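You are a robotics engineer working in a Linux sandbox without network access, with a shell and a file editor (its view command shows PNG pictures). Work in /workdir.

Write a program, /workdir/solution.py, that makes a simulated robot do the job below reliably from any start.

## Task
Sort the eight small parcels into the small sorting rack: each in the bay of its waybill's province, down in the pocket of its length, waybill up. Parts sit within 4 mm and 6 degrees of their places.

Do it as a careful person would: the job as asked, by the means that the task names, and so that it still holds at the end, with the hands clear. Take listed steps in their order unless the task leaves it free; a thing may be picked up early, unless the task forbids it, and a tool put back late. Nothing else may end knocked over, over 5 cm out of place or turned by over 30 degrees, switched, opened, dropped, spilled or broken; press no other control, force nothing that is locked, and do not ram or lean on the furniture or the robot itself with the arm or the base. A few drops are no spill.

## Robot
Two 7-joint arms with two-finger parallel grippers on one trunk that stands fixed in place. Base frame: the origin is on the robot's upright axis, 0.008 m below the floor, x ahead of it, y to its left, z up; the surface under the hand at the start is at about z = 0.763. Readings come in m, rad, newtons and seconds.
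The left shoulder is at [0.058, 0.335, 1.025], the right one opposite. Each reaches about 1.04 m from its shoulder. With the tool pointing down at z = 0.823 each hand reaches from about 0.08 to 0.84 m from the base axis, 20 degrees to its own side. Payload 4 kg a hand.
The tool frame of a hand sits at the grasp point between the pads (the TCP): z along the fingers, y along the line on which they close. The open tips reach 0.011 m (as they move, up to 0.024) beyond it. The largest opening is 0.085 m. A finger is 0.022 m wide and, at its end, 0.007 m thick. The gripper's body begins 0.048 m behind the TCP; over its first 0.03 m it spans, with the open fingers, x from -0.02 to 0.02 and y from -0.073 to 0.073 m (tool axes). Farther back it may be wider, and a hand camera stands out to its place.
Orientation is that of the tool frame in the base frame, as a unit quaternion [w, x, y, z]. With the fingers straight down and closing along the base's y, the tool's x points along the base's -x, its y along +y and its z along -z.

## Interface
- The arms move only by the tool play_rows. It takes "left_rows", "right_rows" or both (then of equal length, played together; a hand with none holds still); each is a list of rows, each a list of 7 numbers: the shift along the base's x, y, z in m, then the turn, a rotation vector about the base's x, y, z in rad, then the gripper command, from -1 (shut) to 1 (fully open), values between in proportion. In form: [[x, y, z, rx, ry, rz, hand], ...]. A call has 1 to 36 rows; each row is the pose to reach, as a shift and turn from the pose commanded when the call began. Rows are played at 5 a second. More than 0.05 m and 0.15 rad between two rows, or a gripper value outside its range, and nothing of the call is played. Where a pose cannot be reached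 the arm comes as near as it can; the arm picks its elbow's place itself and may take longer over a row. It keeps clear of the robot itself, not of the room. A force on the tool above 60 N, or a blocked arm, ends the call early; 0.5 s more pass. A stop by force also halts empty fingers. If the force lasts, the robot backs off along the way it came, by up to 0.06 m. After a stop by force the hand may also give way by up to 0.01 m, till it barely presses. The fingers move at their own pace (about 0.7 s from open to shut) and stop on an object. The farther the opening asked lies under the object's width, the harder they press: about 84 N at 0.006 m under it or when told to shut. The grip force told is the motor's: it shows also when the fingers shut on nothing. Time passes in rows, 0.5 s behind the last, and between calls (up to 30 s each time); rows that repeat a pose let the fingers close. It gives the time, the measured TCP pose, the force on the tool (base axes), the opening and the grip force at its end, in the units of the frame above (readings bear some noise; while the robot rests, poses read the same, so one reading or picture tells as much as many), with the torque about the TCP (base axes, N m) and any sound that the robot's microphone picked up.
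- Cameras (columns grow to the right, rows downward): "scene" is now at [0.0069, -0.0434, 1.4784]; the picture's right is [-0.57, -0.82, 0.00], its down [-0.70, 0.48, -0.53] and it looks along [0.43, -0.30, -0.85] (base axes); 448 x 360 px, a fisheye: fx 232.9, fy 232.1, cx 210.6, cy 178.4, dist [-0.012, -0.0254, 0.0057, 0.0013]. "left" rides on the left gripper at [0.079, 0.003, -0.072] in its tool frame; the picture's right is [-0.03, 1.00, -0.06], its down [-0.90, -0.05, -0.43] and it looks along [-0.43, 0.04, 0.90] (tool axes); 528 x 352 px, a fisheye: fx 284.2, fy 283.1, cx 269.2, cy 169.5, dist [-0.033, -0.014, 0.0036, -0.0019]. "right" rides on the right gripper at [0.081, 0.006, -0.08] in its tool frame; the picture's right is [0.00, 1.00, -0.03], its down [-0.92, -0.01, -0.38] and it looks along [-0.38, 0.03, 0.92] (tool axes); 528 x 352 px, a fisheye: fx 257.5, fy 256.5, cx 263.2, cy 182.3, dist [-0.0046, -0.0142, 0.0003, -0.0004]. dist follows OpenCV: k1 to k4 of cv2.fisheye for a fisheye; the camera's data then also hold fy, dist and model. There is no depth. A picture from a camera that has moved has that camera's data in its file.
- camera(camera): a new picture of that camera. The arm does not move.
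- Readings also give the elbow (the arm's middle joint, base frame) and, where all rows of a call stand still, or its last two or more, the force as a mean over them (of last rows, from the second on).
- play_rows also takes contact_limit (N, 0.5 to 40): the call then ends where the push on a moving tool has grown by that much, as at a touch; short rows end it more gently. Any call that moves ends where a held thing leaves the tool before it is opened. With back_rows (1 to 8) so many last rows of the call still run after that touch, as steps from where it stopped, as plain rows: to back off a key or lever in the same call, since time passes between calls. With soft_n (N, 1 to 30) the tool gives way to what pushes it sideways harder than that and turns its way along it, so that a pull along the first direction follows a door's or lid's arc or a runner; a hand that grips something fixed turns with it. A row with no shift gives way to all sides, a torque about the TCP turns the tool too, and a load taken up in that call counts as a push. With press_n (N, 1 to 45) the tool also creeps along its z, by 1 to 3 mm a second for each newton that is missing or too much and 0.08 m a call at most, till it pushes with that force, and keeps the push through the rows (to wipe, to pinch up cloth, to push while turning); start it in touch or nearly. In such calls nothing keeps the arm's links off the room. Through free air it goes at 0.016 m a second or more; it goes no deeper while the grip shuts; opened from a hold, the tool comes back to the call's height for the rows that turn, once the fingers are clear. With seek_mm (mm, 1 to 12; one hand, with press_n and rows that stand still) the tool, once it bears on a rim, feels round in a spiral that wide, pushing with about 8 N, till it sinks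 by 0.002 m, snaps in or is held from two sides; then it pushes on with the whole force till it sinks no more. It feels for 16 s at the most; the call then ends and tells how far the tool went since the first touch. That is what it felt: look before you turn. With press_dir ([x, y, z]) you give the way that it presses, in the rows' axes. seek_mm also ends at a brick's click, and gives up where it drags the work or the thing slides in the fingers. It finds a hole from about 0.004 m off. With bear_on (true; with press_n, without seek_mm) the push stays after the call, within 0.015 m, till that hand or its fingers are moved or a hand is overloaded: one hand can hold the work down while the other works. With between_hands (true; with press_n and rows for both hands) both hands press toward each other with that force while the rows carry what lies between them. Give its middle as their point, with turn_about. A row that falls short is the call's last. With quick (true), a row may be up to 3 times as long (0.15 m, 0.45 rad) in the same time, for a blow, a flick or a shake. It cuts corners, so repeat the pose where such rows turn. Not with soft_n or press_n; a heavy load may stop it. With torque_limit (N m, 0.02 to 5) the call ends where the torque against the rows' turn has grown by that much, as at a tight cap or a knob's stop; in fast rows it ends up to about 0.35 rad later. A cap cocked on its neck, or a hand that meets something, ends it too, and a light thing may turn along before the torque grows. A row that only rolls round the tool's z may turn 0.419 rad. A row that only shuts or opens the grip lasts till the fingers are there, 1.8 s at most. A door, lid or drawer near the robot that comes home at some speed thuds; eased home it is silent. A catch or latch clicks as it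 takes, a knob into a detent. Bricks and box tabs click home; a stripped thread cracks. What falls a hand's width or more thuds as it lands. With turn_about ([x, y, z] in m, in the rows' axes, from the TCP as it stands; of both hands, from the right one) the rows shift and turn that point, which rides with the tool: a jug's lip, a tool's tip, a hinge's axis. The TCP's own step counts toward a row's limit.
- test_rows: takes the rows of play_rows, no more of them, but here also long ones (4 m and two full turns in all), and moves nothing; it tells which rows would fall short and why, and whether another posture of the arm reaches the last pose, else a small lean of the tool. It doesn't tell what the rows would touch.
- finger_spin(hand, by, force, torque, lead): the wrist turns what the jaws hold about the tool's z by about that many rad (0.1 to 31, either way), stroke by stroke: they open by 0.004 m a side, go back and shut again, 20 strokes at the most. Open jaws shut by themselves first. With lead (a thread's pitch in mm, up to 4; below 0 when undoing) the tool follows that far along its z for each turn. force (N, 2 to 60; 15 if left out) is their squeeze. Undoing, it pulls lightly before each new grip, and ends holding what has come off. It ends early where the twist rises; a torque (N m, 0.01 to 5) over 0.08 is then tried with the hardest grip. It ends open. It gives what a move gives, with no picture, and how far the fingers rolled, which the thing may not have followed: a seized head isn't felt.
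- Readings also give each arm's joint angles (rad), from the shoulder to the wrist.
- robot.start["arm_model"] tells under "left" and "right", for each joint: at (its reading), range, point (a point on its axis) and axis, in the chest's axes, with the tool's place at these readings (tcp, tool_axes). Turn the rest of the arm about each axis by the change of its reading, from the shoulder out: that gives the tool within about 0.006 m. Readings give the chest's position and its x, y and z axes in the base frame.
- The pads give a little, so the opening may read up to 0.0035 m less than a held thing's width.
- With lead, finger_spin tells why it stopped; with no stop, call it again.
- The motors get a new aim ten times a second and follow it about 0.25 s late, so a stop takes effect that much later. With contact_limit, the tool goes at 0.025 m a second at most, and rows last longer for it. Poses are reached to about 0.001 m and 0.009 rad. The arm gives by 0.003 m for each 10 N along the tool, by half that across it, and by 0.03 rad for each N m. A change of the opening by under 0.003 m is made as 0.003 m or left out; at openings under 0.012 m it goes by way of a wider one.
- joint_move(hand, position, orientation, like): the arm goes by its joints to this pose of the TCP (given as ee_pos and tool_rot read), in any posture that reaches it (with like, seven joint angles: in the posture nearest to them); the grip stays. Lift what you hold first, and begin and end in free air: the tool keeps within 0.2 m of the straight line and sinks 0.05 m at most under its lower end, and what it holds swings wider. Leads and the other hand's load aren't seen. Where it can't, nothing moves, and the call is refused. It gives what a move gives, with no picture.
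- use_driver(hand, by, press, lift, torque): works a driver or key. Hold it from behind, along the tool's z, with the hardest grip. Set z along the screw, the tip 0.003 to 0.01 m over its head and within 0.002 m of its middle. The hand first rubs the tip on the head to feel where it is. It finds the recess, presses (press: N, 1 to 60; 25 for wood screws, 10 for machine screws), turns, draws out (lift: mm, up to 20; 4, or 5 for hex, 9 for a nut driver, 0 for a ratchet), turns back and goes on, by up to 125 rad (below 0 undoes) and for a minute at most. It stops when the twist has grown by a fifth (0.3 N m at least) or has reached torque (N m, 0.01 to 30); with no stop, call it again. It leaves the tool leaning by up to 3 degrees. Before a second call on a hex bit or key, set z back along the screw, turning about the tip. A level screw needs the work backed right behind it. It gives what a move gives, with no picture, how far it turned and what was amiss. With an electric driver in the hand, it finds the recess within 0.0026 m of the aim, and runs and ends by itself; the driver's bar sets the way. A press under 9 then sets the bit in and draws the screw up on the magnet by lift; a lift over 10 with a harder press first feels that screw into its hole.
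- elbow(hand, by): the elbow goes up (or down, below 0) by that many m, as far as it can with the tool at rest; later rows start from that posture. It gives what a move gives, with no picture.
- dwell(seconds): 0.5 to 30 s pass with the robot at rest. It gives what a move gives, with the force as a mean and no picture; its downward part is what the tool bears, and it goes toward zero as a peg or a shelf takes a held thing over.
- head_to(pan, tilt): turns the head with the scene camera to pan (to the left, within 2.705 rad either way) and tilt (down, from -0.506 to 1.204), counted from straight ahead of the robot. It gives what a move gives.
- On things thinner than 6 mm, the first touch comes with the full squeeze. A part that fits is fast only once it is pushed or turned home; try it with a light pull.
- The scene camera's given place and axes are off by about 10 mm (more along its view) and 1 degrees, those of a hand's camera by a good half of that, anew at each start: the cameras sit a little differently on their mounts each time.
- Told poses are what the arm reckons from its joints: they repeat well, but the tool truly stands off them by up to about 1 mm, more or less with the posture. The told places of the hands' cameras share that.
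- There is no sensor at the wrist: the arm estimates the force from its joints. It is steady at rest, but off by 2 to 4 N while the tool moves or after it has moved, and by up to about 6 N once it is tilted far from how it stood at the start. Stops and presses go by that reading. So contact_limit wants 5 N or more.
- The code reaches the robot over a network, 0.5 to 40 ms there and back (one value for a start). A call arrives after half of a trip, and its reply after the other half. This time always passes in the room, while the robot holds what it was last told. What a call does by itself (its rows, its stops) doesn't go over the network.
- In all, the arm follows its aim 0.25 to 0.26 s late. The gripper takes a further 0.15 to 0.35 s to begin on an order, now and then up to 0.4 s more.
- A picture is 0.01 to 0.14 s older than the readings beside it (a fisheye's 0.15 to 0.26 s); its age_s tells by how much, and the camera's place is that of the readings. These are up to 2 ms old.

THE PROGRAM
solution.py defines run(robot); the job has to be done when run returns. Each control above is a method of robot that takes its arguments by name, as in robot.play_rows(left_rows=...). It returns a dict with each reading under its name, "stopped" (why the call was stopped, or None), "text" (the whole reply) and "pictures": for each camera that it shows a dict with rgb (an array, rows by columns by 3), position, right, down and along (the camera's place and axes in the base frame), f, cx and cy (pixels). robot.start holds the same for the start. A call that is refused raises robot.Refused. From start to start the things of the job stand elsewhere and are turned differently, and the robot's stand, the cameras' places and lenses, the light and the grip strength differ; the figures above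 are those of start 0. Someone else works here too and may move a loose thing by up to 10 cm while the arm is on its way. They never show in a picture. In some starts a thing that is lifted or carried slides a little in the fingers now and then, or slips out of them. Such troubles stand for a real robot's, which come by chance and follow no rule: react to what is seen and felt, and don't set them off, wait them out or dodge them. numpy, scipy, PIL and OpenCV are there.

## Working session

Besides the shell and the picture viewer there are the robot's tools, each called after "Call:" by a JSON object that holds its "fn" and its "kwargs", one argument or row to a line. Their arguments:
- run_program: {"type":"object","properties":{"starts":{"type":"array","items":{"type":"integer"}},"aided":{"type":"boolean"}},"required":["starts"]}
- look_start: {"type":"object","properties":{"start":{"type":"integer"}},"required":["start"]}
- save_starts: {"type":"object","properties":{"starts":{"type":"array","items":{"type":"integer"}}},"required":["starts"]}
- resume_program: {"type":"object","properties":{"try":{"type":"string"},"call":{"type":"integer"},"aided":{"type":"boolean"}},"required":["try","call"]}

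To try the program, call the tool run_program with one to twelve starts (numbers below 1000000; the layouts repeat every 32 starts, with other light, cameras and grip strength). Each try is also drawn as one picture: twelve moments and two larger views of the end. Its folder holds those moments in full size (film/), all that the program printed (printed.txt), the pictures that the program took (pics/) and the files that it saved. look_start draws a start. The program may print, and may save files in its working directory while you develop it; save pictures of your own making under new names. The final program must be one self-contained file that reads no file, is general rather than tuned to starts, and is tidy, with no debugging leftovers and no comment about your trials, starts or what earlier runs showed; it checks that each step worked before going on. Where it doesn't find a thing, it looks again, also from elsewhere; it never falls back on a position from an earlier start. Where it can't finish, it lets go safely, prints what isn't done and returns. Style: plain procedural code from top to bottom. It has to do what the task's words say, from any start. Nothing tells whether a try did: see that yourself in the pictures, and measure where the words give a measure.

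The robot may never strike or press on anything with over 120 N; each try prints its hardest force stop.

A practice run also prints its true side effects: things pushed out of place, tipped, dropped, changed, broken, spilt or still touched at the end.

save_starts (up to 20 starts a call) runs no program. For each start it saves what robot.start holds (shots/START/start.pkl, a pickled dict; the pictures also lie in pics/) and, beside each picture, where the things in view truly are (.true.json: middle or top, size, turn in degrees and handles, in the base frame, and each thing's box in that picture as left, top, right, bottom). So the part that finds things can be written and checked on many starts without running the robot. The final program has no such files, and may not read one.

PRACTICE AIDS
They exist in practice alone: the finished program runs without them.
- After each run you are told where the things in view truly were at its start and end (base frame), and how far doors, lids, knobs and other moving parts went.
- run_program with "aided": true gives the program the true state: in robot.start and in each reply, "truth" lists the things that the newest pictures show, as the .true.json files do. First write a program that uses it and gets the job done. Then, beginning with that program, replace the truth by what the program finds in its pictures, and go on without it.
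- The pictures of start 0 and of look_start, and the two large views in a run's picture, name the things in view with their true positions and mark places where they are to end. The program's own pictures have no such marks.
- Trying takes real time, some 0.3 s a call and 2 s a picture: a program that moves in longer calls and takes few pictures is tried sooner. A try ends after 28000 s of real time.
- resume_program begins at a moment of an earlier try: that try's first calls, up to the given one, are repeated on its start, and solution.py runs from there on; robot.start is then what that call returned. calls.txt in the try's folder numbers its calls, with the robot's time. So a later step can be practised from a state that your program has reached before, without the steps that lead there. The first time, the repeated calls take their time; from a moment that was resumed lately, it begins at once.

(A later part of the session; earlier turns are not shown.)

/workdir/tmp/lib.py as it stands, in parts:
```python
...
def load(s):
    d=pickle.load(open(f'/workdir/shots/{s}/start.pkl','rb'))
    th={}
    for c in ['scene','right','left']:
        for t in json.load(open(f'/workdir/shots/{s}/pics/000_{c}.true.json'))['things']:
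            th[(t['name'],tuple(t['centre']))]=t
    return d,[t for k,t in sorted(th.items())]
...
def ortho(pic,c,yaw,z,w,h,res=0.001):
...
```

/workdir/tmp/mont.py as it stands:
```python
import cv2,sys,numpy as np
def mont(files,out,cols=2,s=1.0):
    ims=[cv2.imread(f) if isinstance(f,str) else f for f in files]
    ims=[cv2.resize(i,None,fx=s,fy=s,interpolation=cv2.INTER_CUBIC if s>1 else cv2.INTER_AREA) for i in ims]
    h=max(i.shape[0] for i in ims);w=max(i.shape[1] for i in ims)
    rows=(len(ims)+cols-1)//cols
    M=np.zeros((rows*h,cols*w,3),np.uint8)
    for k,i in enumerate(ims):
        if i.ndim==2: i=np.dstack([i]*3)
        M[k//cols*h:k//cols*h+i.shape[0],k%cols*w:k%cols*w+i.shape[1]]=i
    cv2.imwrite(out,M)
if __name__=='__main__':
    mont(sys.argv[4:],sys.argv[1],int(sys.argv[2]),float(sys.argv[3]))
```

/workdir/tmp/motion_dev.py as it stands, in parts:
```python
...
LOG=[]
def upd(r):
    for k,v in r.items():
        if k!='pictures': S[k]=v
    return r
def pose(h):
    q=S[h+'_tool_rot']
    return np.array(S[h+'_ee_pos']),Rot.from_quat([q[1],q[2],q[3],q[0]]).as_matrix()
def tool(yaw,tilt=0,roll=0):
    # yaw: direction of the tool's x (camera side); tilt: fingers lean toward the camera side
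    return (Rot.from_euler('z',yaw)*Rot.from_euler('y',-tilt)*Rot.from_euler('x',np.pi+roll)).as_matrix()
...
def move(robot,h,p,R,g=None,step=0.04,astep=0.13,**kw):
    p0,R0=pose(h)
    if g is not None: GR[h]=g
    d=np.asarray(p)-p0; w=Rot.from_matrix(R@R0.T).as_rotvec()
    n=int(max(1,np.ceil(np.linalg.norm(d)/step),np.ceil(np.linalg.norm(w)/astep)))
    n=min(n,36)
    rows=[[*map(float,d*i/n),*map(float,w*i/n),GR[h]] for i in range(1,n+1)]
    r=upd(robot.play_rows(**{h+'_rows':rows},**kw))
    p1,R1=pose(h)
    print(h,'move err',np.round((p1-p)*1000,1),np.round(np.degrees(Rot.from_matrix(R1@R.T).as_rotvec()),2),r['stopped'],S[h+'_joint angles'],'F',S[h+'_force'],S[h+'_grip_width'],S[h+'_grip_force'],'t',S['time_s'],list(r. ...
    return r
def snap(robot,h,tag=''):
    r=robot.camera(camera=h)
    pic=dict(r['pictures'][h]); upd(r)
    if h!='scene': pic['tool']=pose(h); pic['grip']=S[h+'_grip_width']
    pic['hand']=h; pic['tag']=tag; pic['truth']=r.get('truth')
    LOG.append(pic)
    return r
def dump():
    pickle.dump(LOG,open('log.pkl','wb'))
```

View /workdir/tmp/a.png

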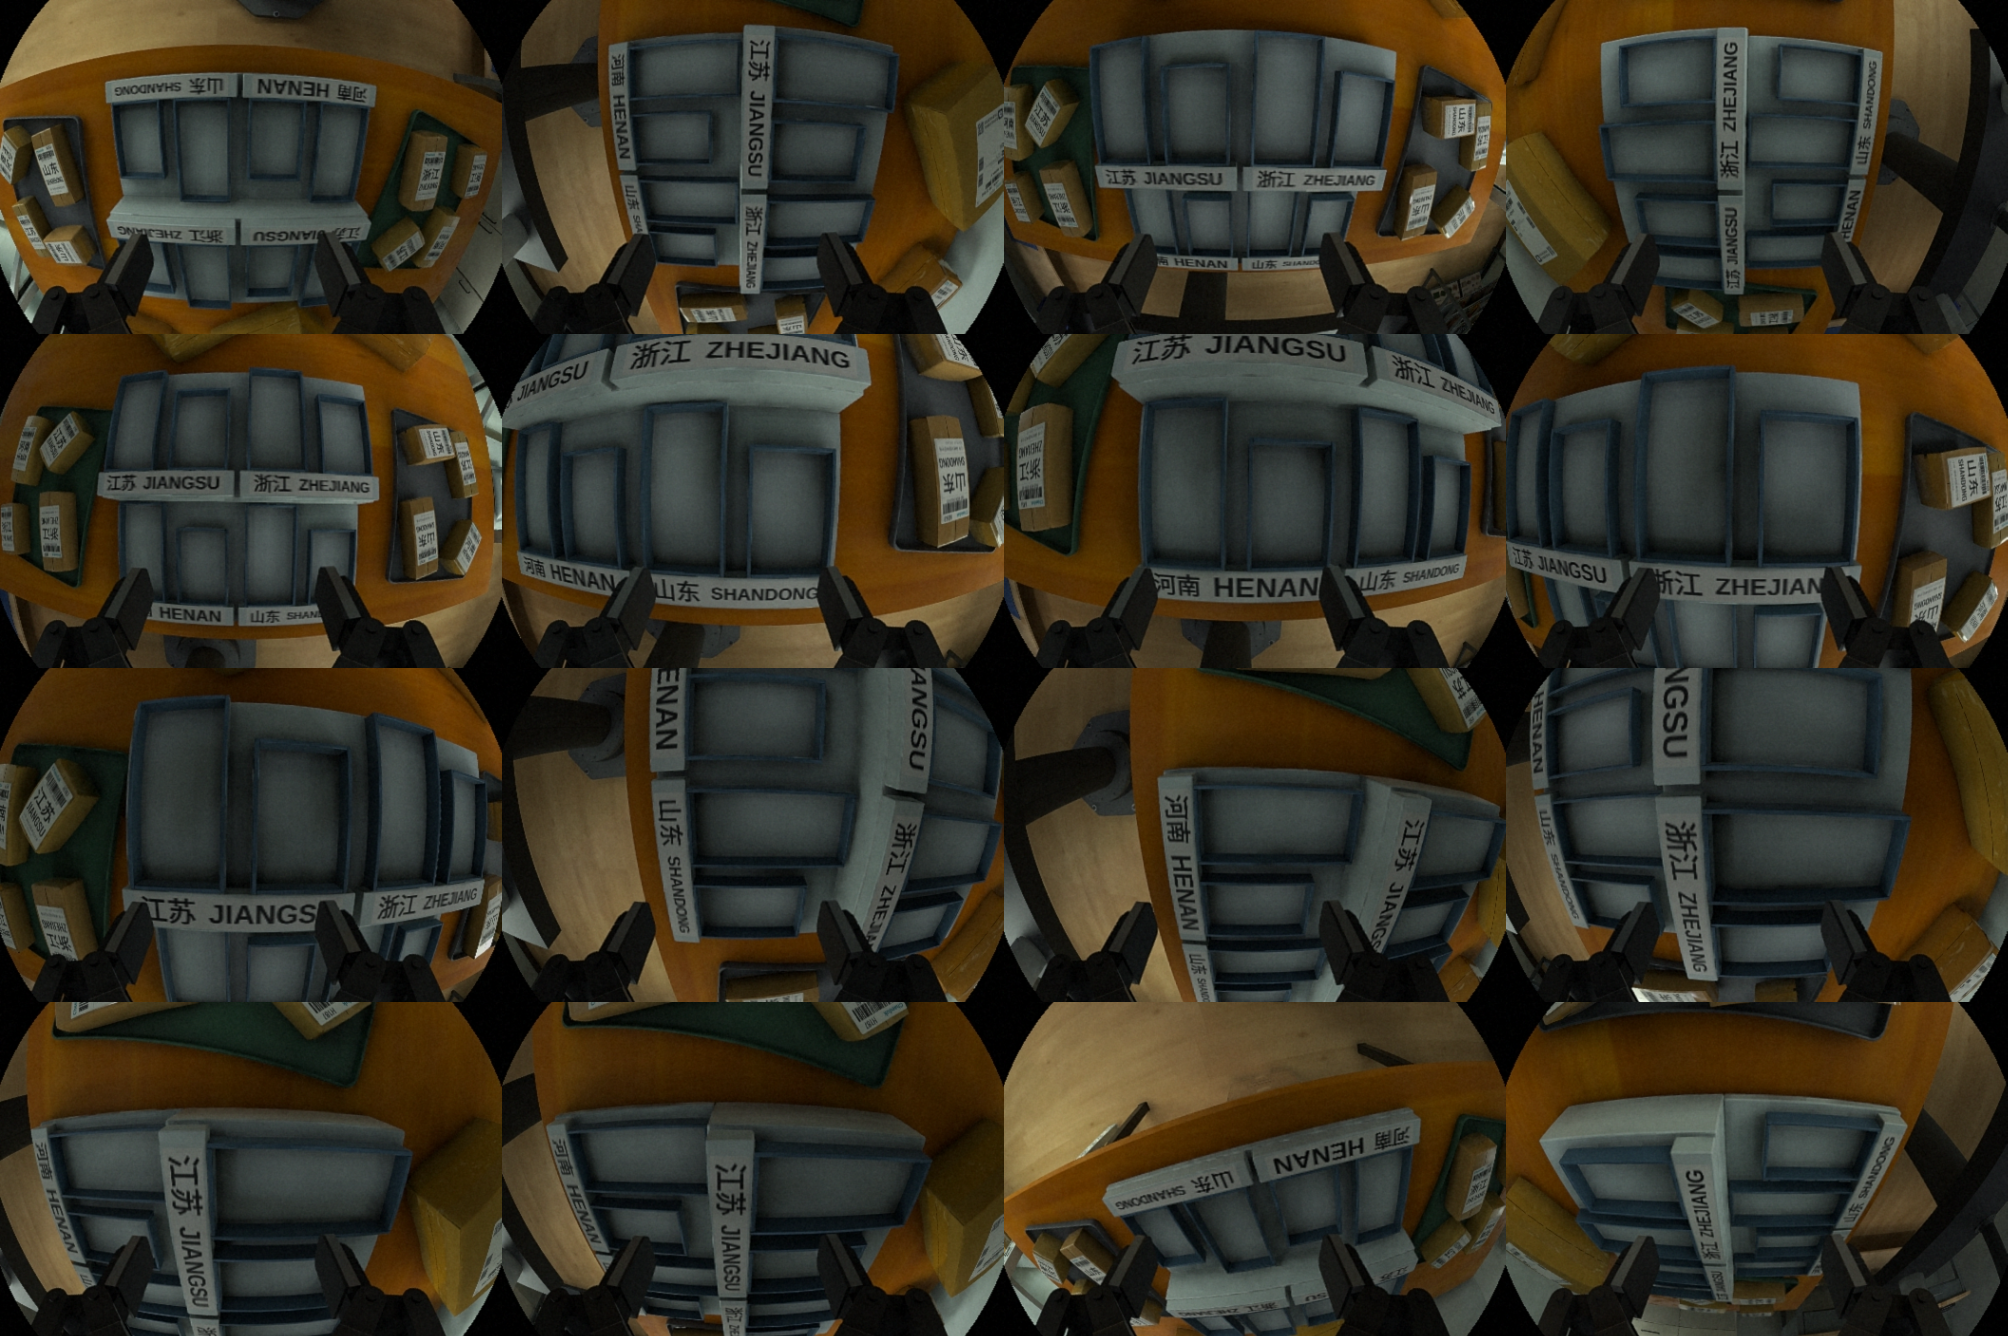

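```bash
cd /workdir; python3 tmp/mont.py tmp/a.png 3 1.2 $(ls runs/004_start0/pics/*.png | grep -v 000_ | tail -9)
```

```text
(no output)
```

View /workdir/tmp/a.png

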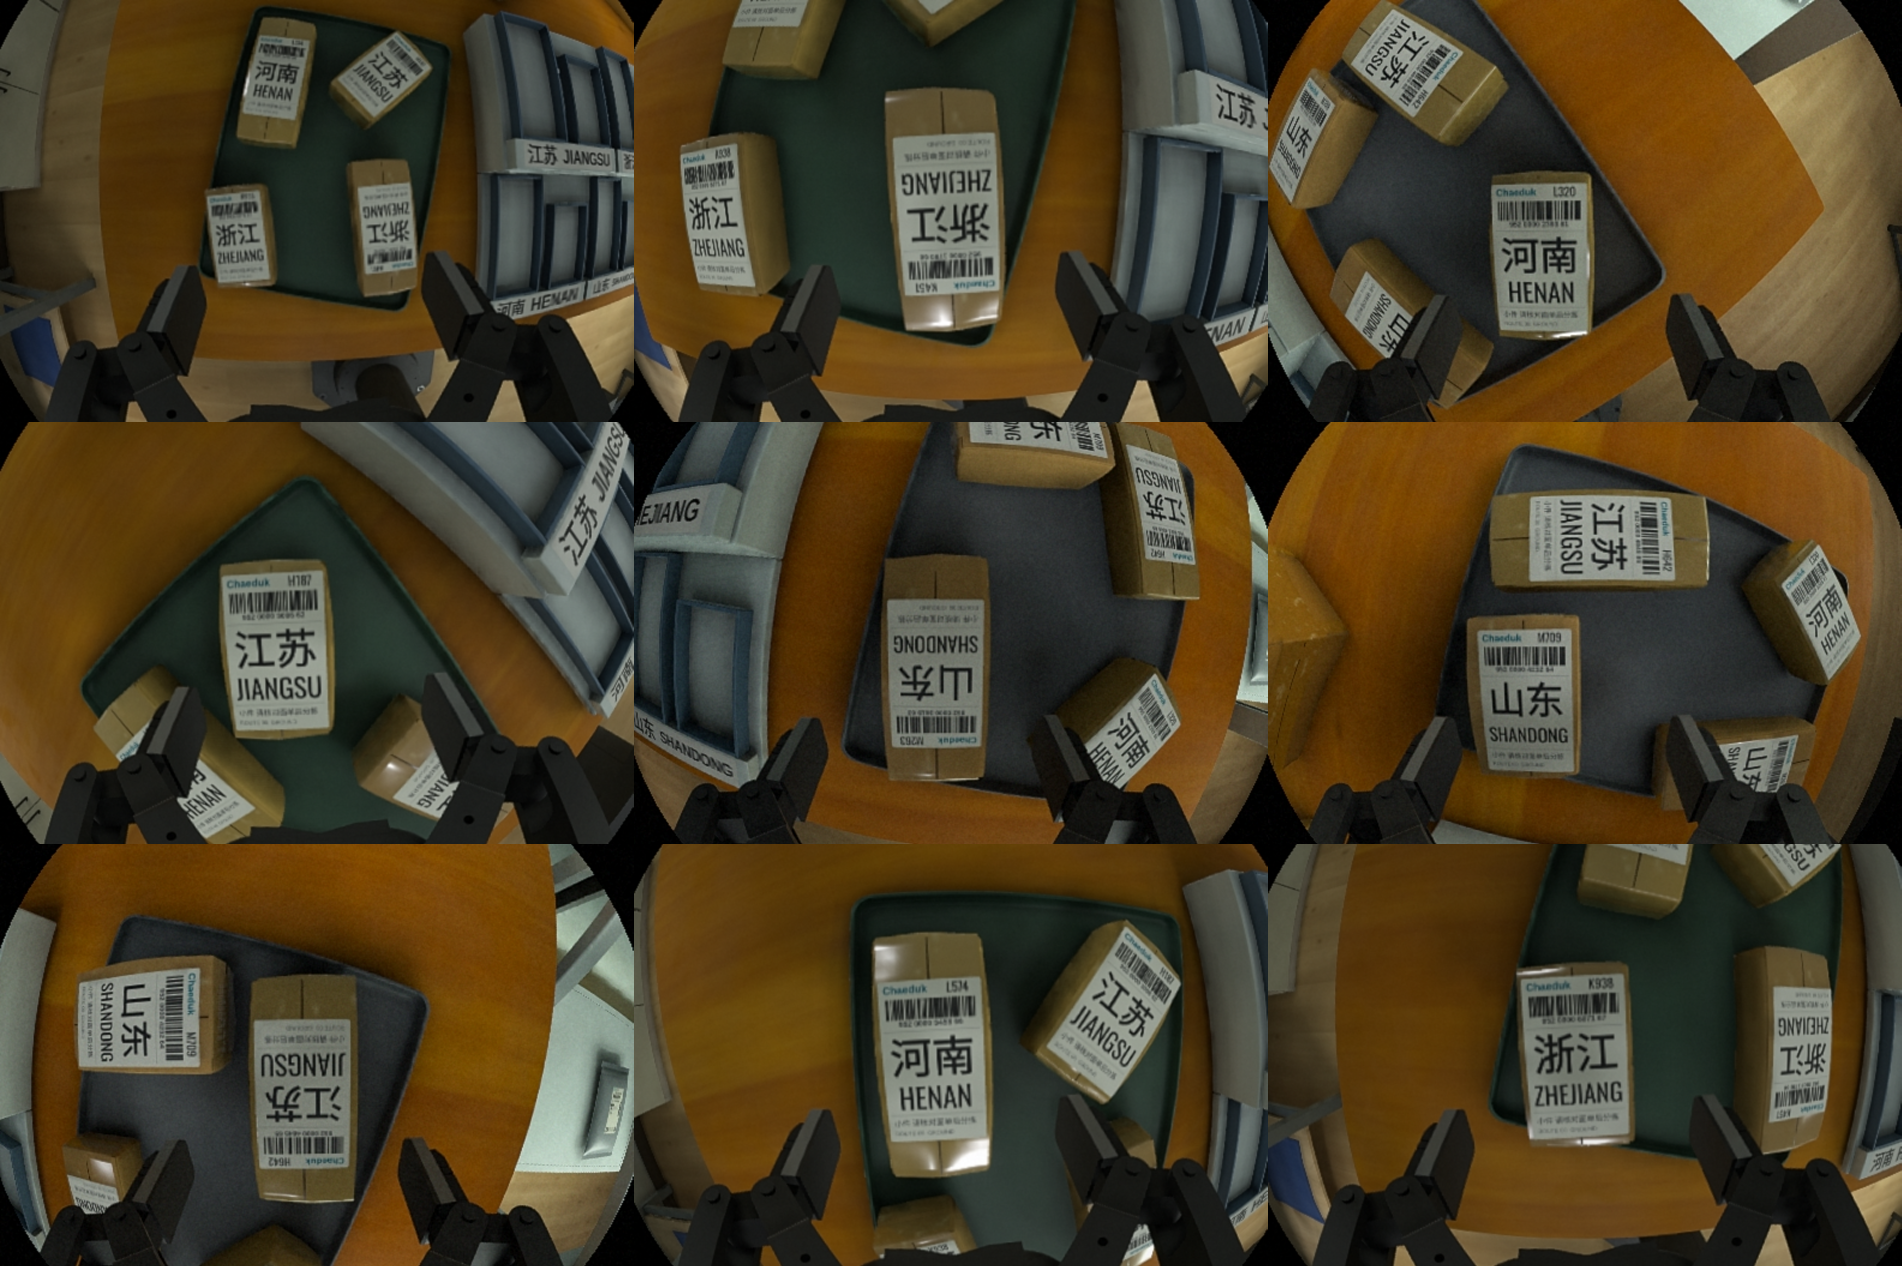

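```bash
cd /workdir/tmp; python3 - <<'E'
from lib import *
from mont import mont
L=pickle.load(open('../runs/004_start0/log.pkl','rb'))
k=0.346/0.32
ims=[]
for i,z in ((4,0.074),(4,0.030),(1,0.074),(1,0.030)):
    im=ortho(L[i],[0.662,-0.158],np.radians(-2),0.763+z*k,0.36*k,0.36*k,0.0005*k)[...,::-1].copy()
    im=np.clip(im*1.8,0,255).astype(np.uint8)
    for g in range(-160,161,20):
        p=int(360+g*2)
        for q in range(-160,161,20): cv2.circle(im,(p,int(360+q*2)),1,(0,0,255),-1)
        cv2.putText(im,str(g),(p-12,12),0,0.35,(255,255,255));cv2.putText(im,str(-g),(0,p+3),0,0.35,(255,255,255))
    ims.append(im)
mont(ims,'a.png',2,1)
E
```

```text
(no output)
```

View /workdir/tmp/a.png

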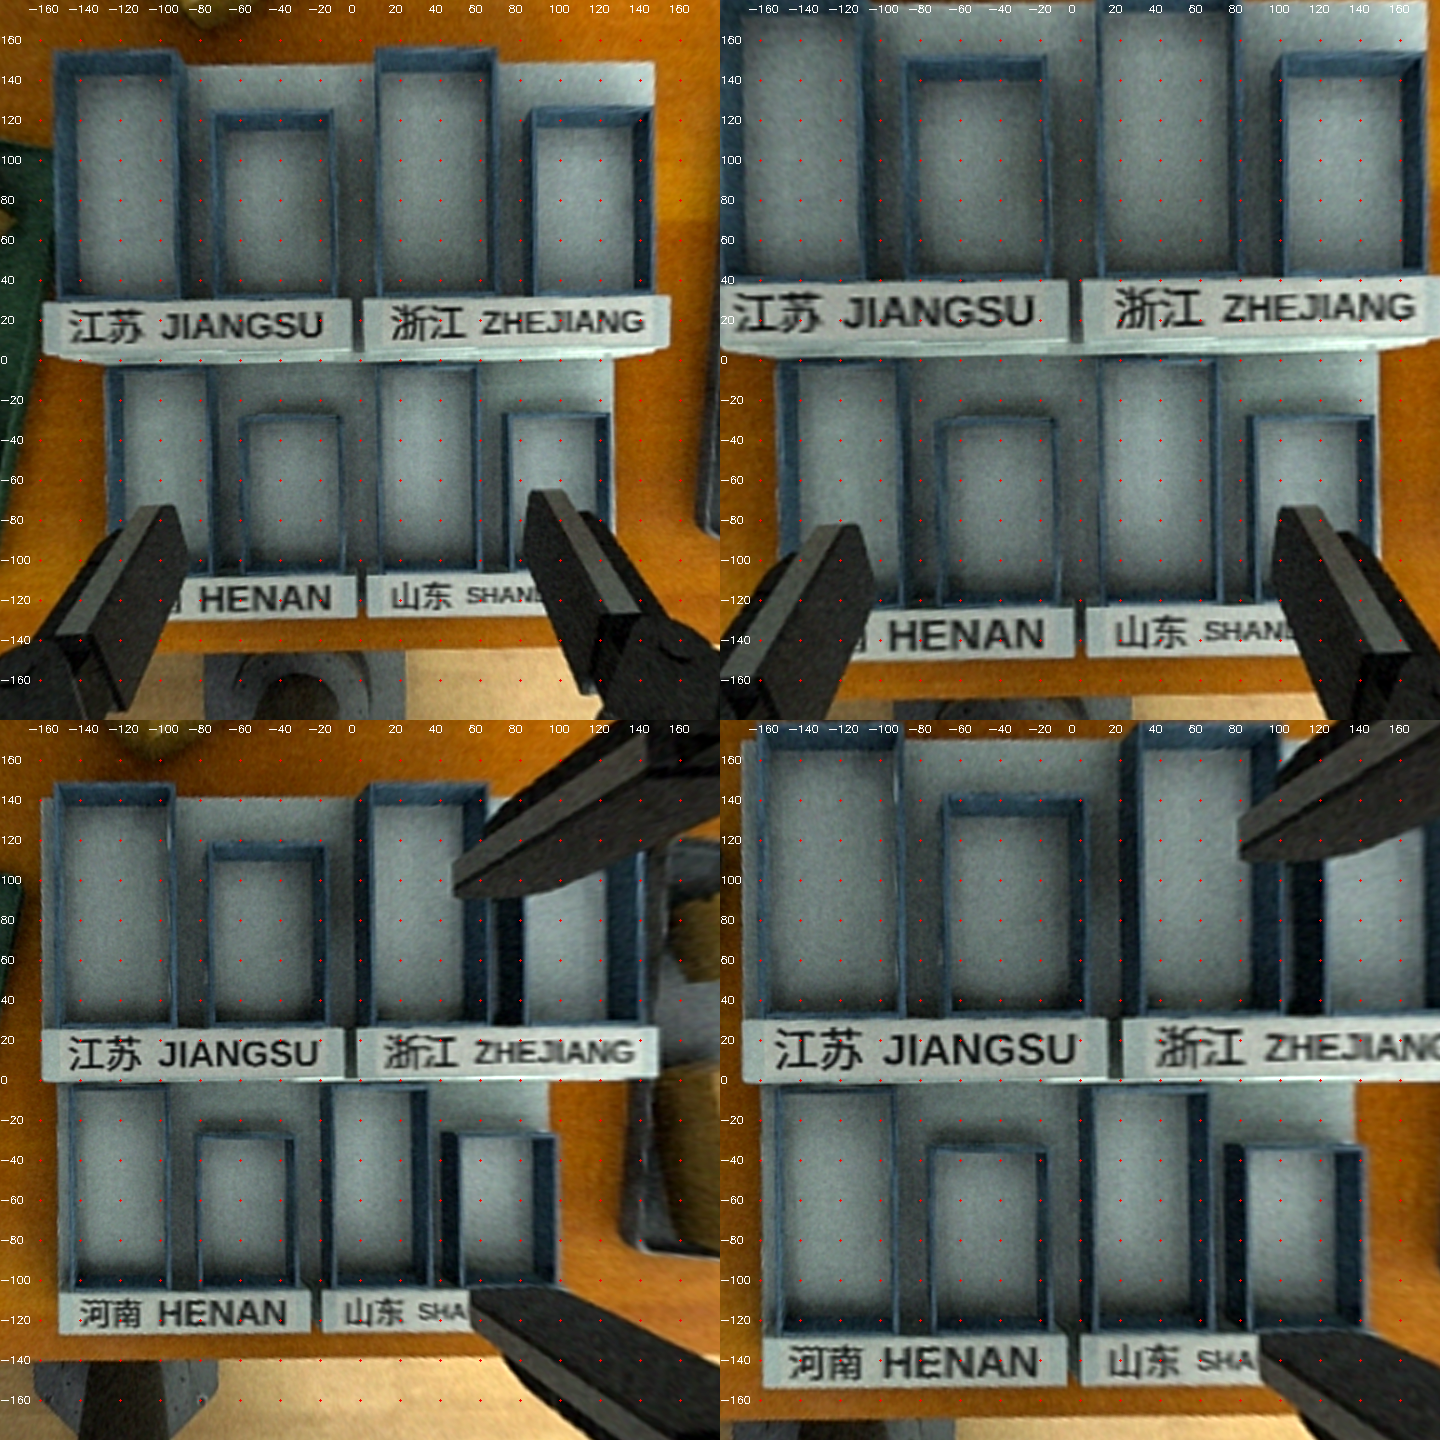

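```bash
cd /workdir; sed -i 's/    n=min(n,36)/    n=min(n,34)/; s/^    r=upd(robot.play_rows/    rows+=[rows[-1]]*2\n    r=upd(robot.play_rows/' tmp/motion_dev.py
cat tmp/motion_dev.py > solution.py; cat >> solution.py <<'E'
def aim(h,robot,target,dist,R):
    pic=robot.start['pictures'][h]
    q=robot.start[h+'_tool_rot'];R0=Rot.from_quat([q[1],q[2],q[3],q[0]]).as_matrix();p0=np.array(robot.start[h+'_ee_pos'])
    c=R0.T@(pic['position']-p0);a=R0.T@(pic['along']-0.12*pic['down']);a/=np.linalg.norm(a)
    return np.asarray(target)-R@(c+dist*a)
def run(robot):
    upd(robot.start)
    th=robot.start['truth']
    rack=[t for t in th if 'rack' in t['name']][0]
    c=np.array(rack['centre']); top=rack['foot_top_z'][1]
    for h,s in (('left',1),('right',-1)):
        move(robot,h,[0.45,0.4*s,1.08],tool(-s*np.pi/2))
        move(robot,h,[0.45,0.4*s,1.08],tool(0,0.3))
    for h,s in (('left',1),('right',-1)):
        R=tool(0,0.4)
        move(robot,h,aim(h,robot,[0.62,0,0.76],0.46,R),R); snap(robot,h,'over')
        for yaw,tilt,roll,dist in ((0,0.7,0.0,0.3),(0,0.35,0,0.2),(-s*1.5,0.6,0,0.27),(s*0.9,-0.05,0,0.25),(-s*2.6,0.0,0,0.27)):
            R=tool(yaw,tilt,roll)
            if abs(yaw)>2: move(robot,h,pose(h)[0],tool(-s*0.8,0.3))
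            move(robot,h,aim(h,robot,c,dist,R),R); snap(robot,h,'cal')
        move(robot,h,pose(h)[0],tool(-s*1.3,0.1))
        ps=[t for t in th if 'small parcel' in t['name'] and s*(t['centre'][1]-c[1])>0]
        m=np.mean([t['centre'] for t in ps],0)
        R=tool(0,0.4)
        move(robot,h,aim(h,robot,[c[0]+0.02,c[1]+s*0.34,0.8],0.33,R),R); snap(robot,h,'tray')
        for t in ps:
            yaw=(np.radians(t['yaw']+90)+np.pi/2)%np.pi-np.pi/2
            move(robot,h,[t['centre'][0]-0.01,t['centre'][1],t['foot_top_z'][1]+0.06],tool(yaw,0.2)); snap(robot,h,'parcel')
        R=tool(0,0.4)
        move(robot,h,aim(h,robot,m,0.26,R),R); snap(robot,h,'tray')
        move(robot,h,[0.45,0.42*s,1.08],tool(0,0.3))
    LOG.append(th)
    dump()
E
```

```text
(no output)
```

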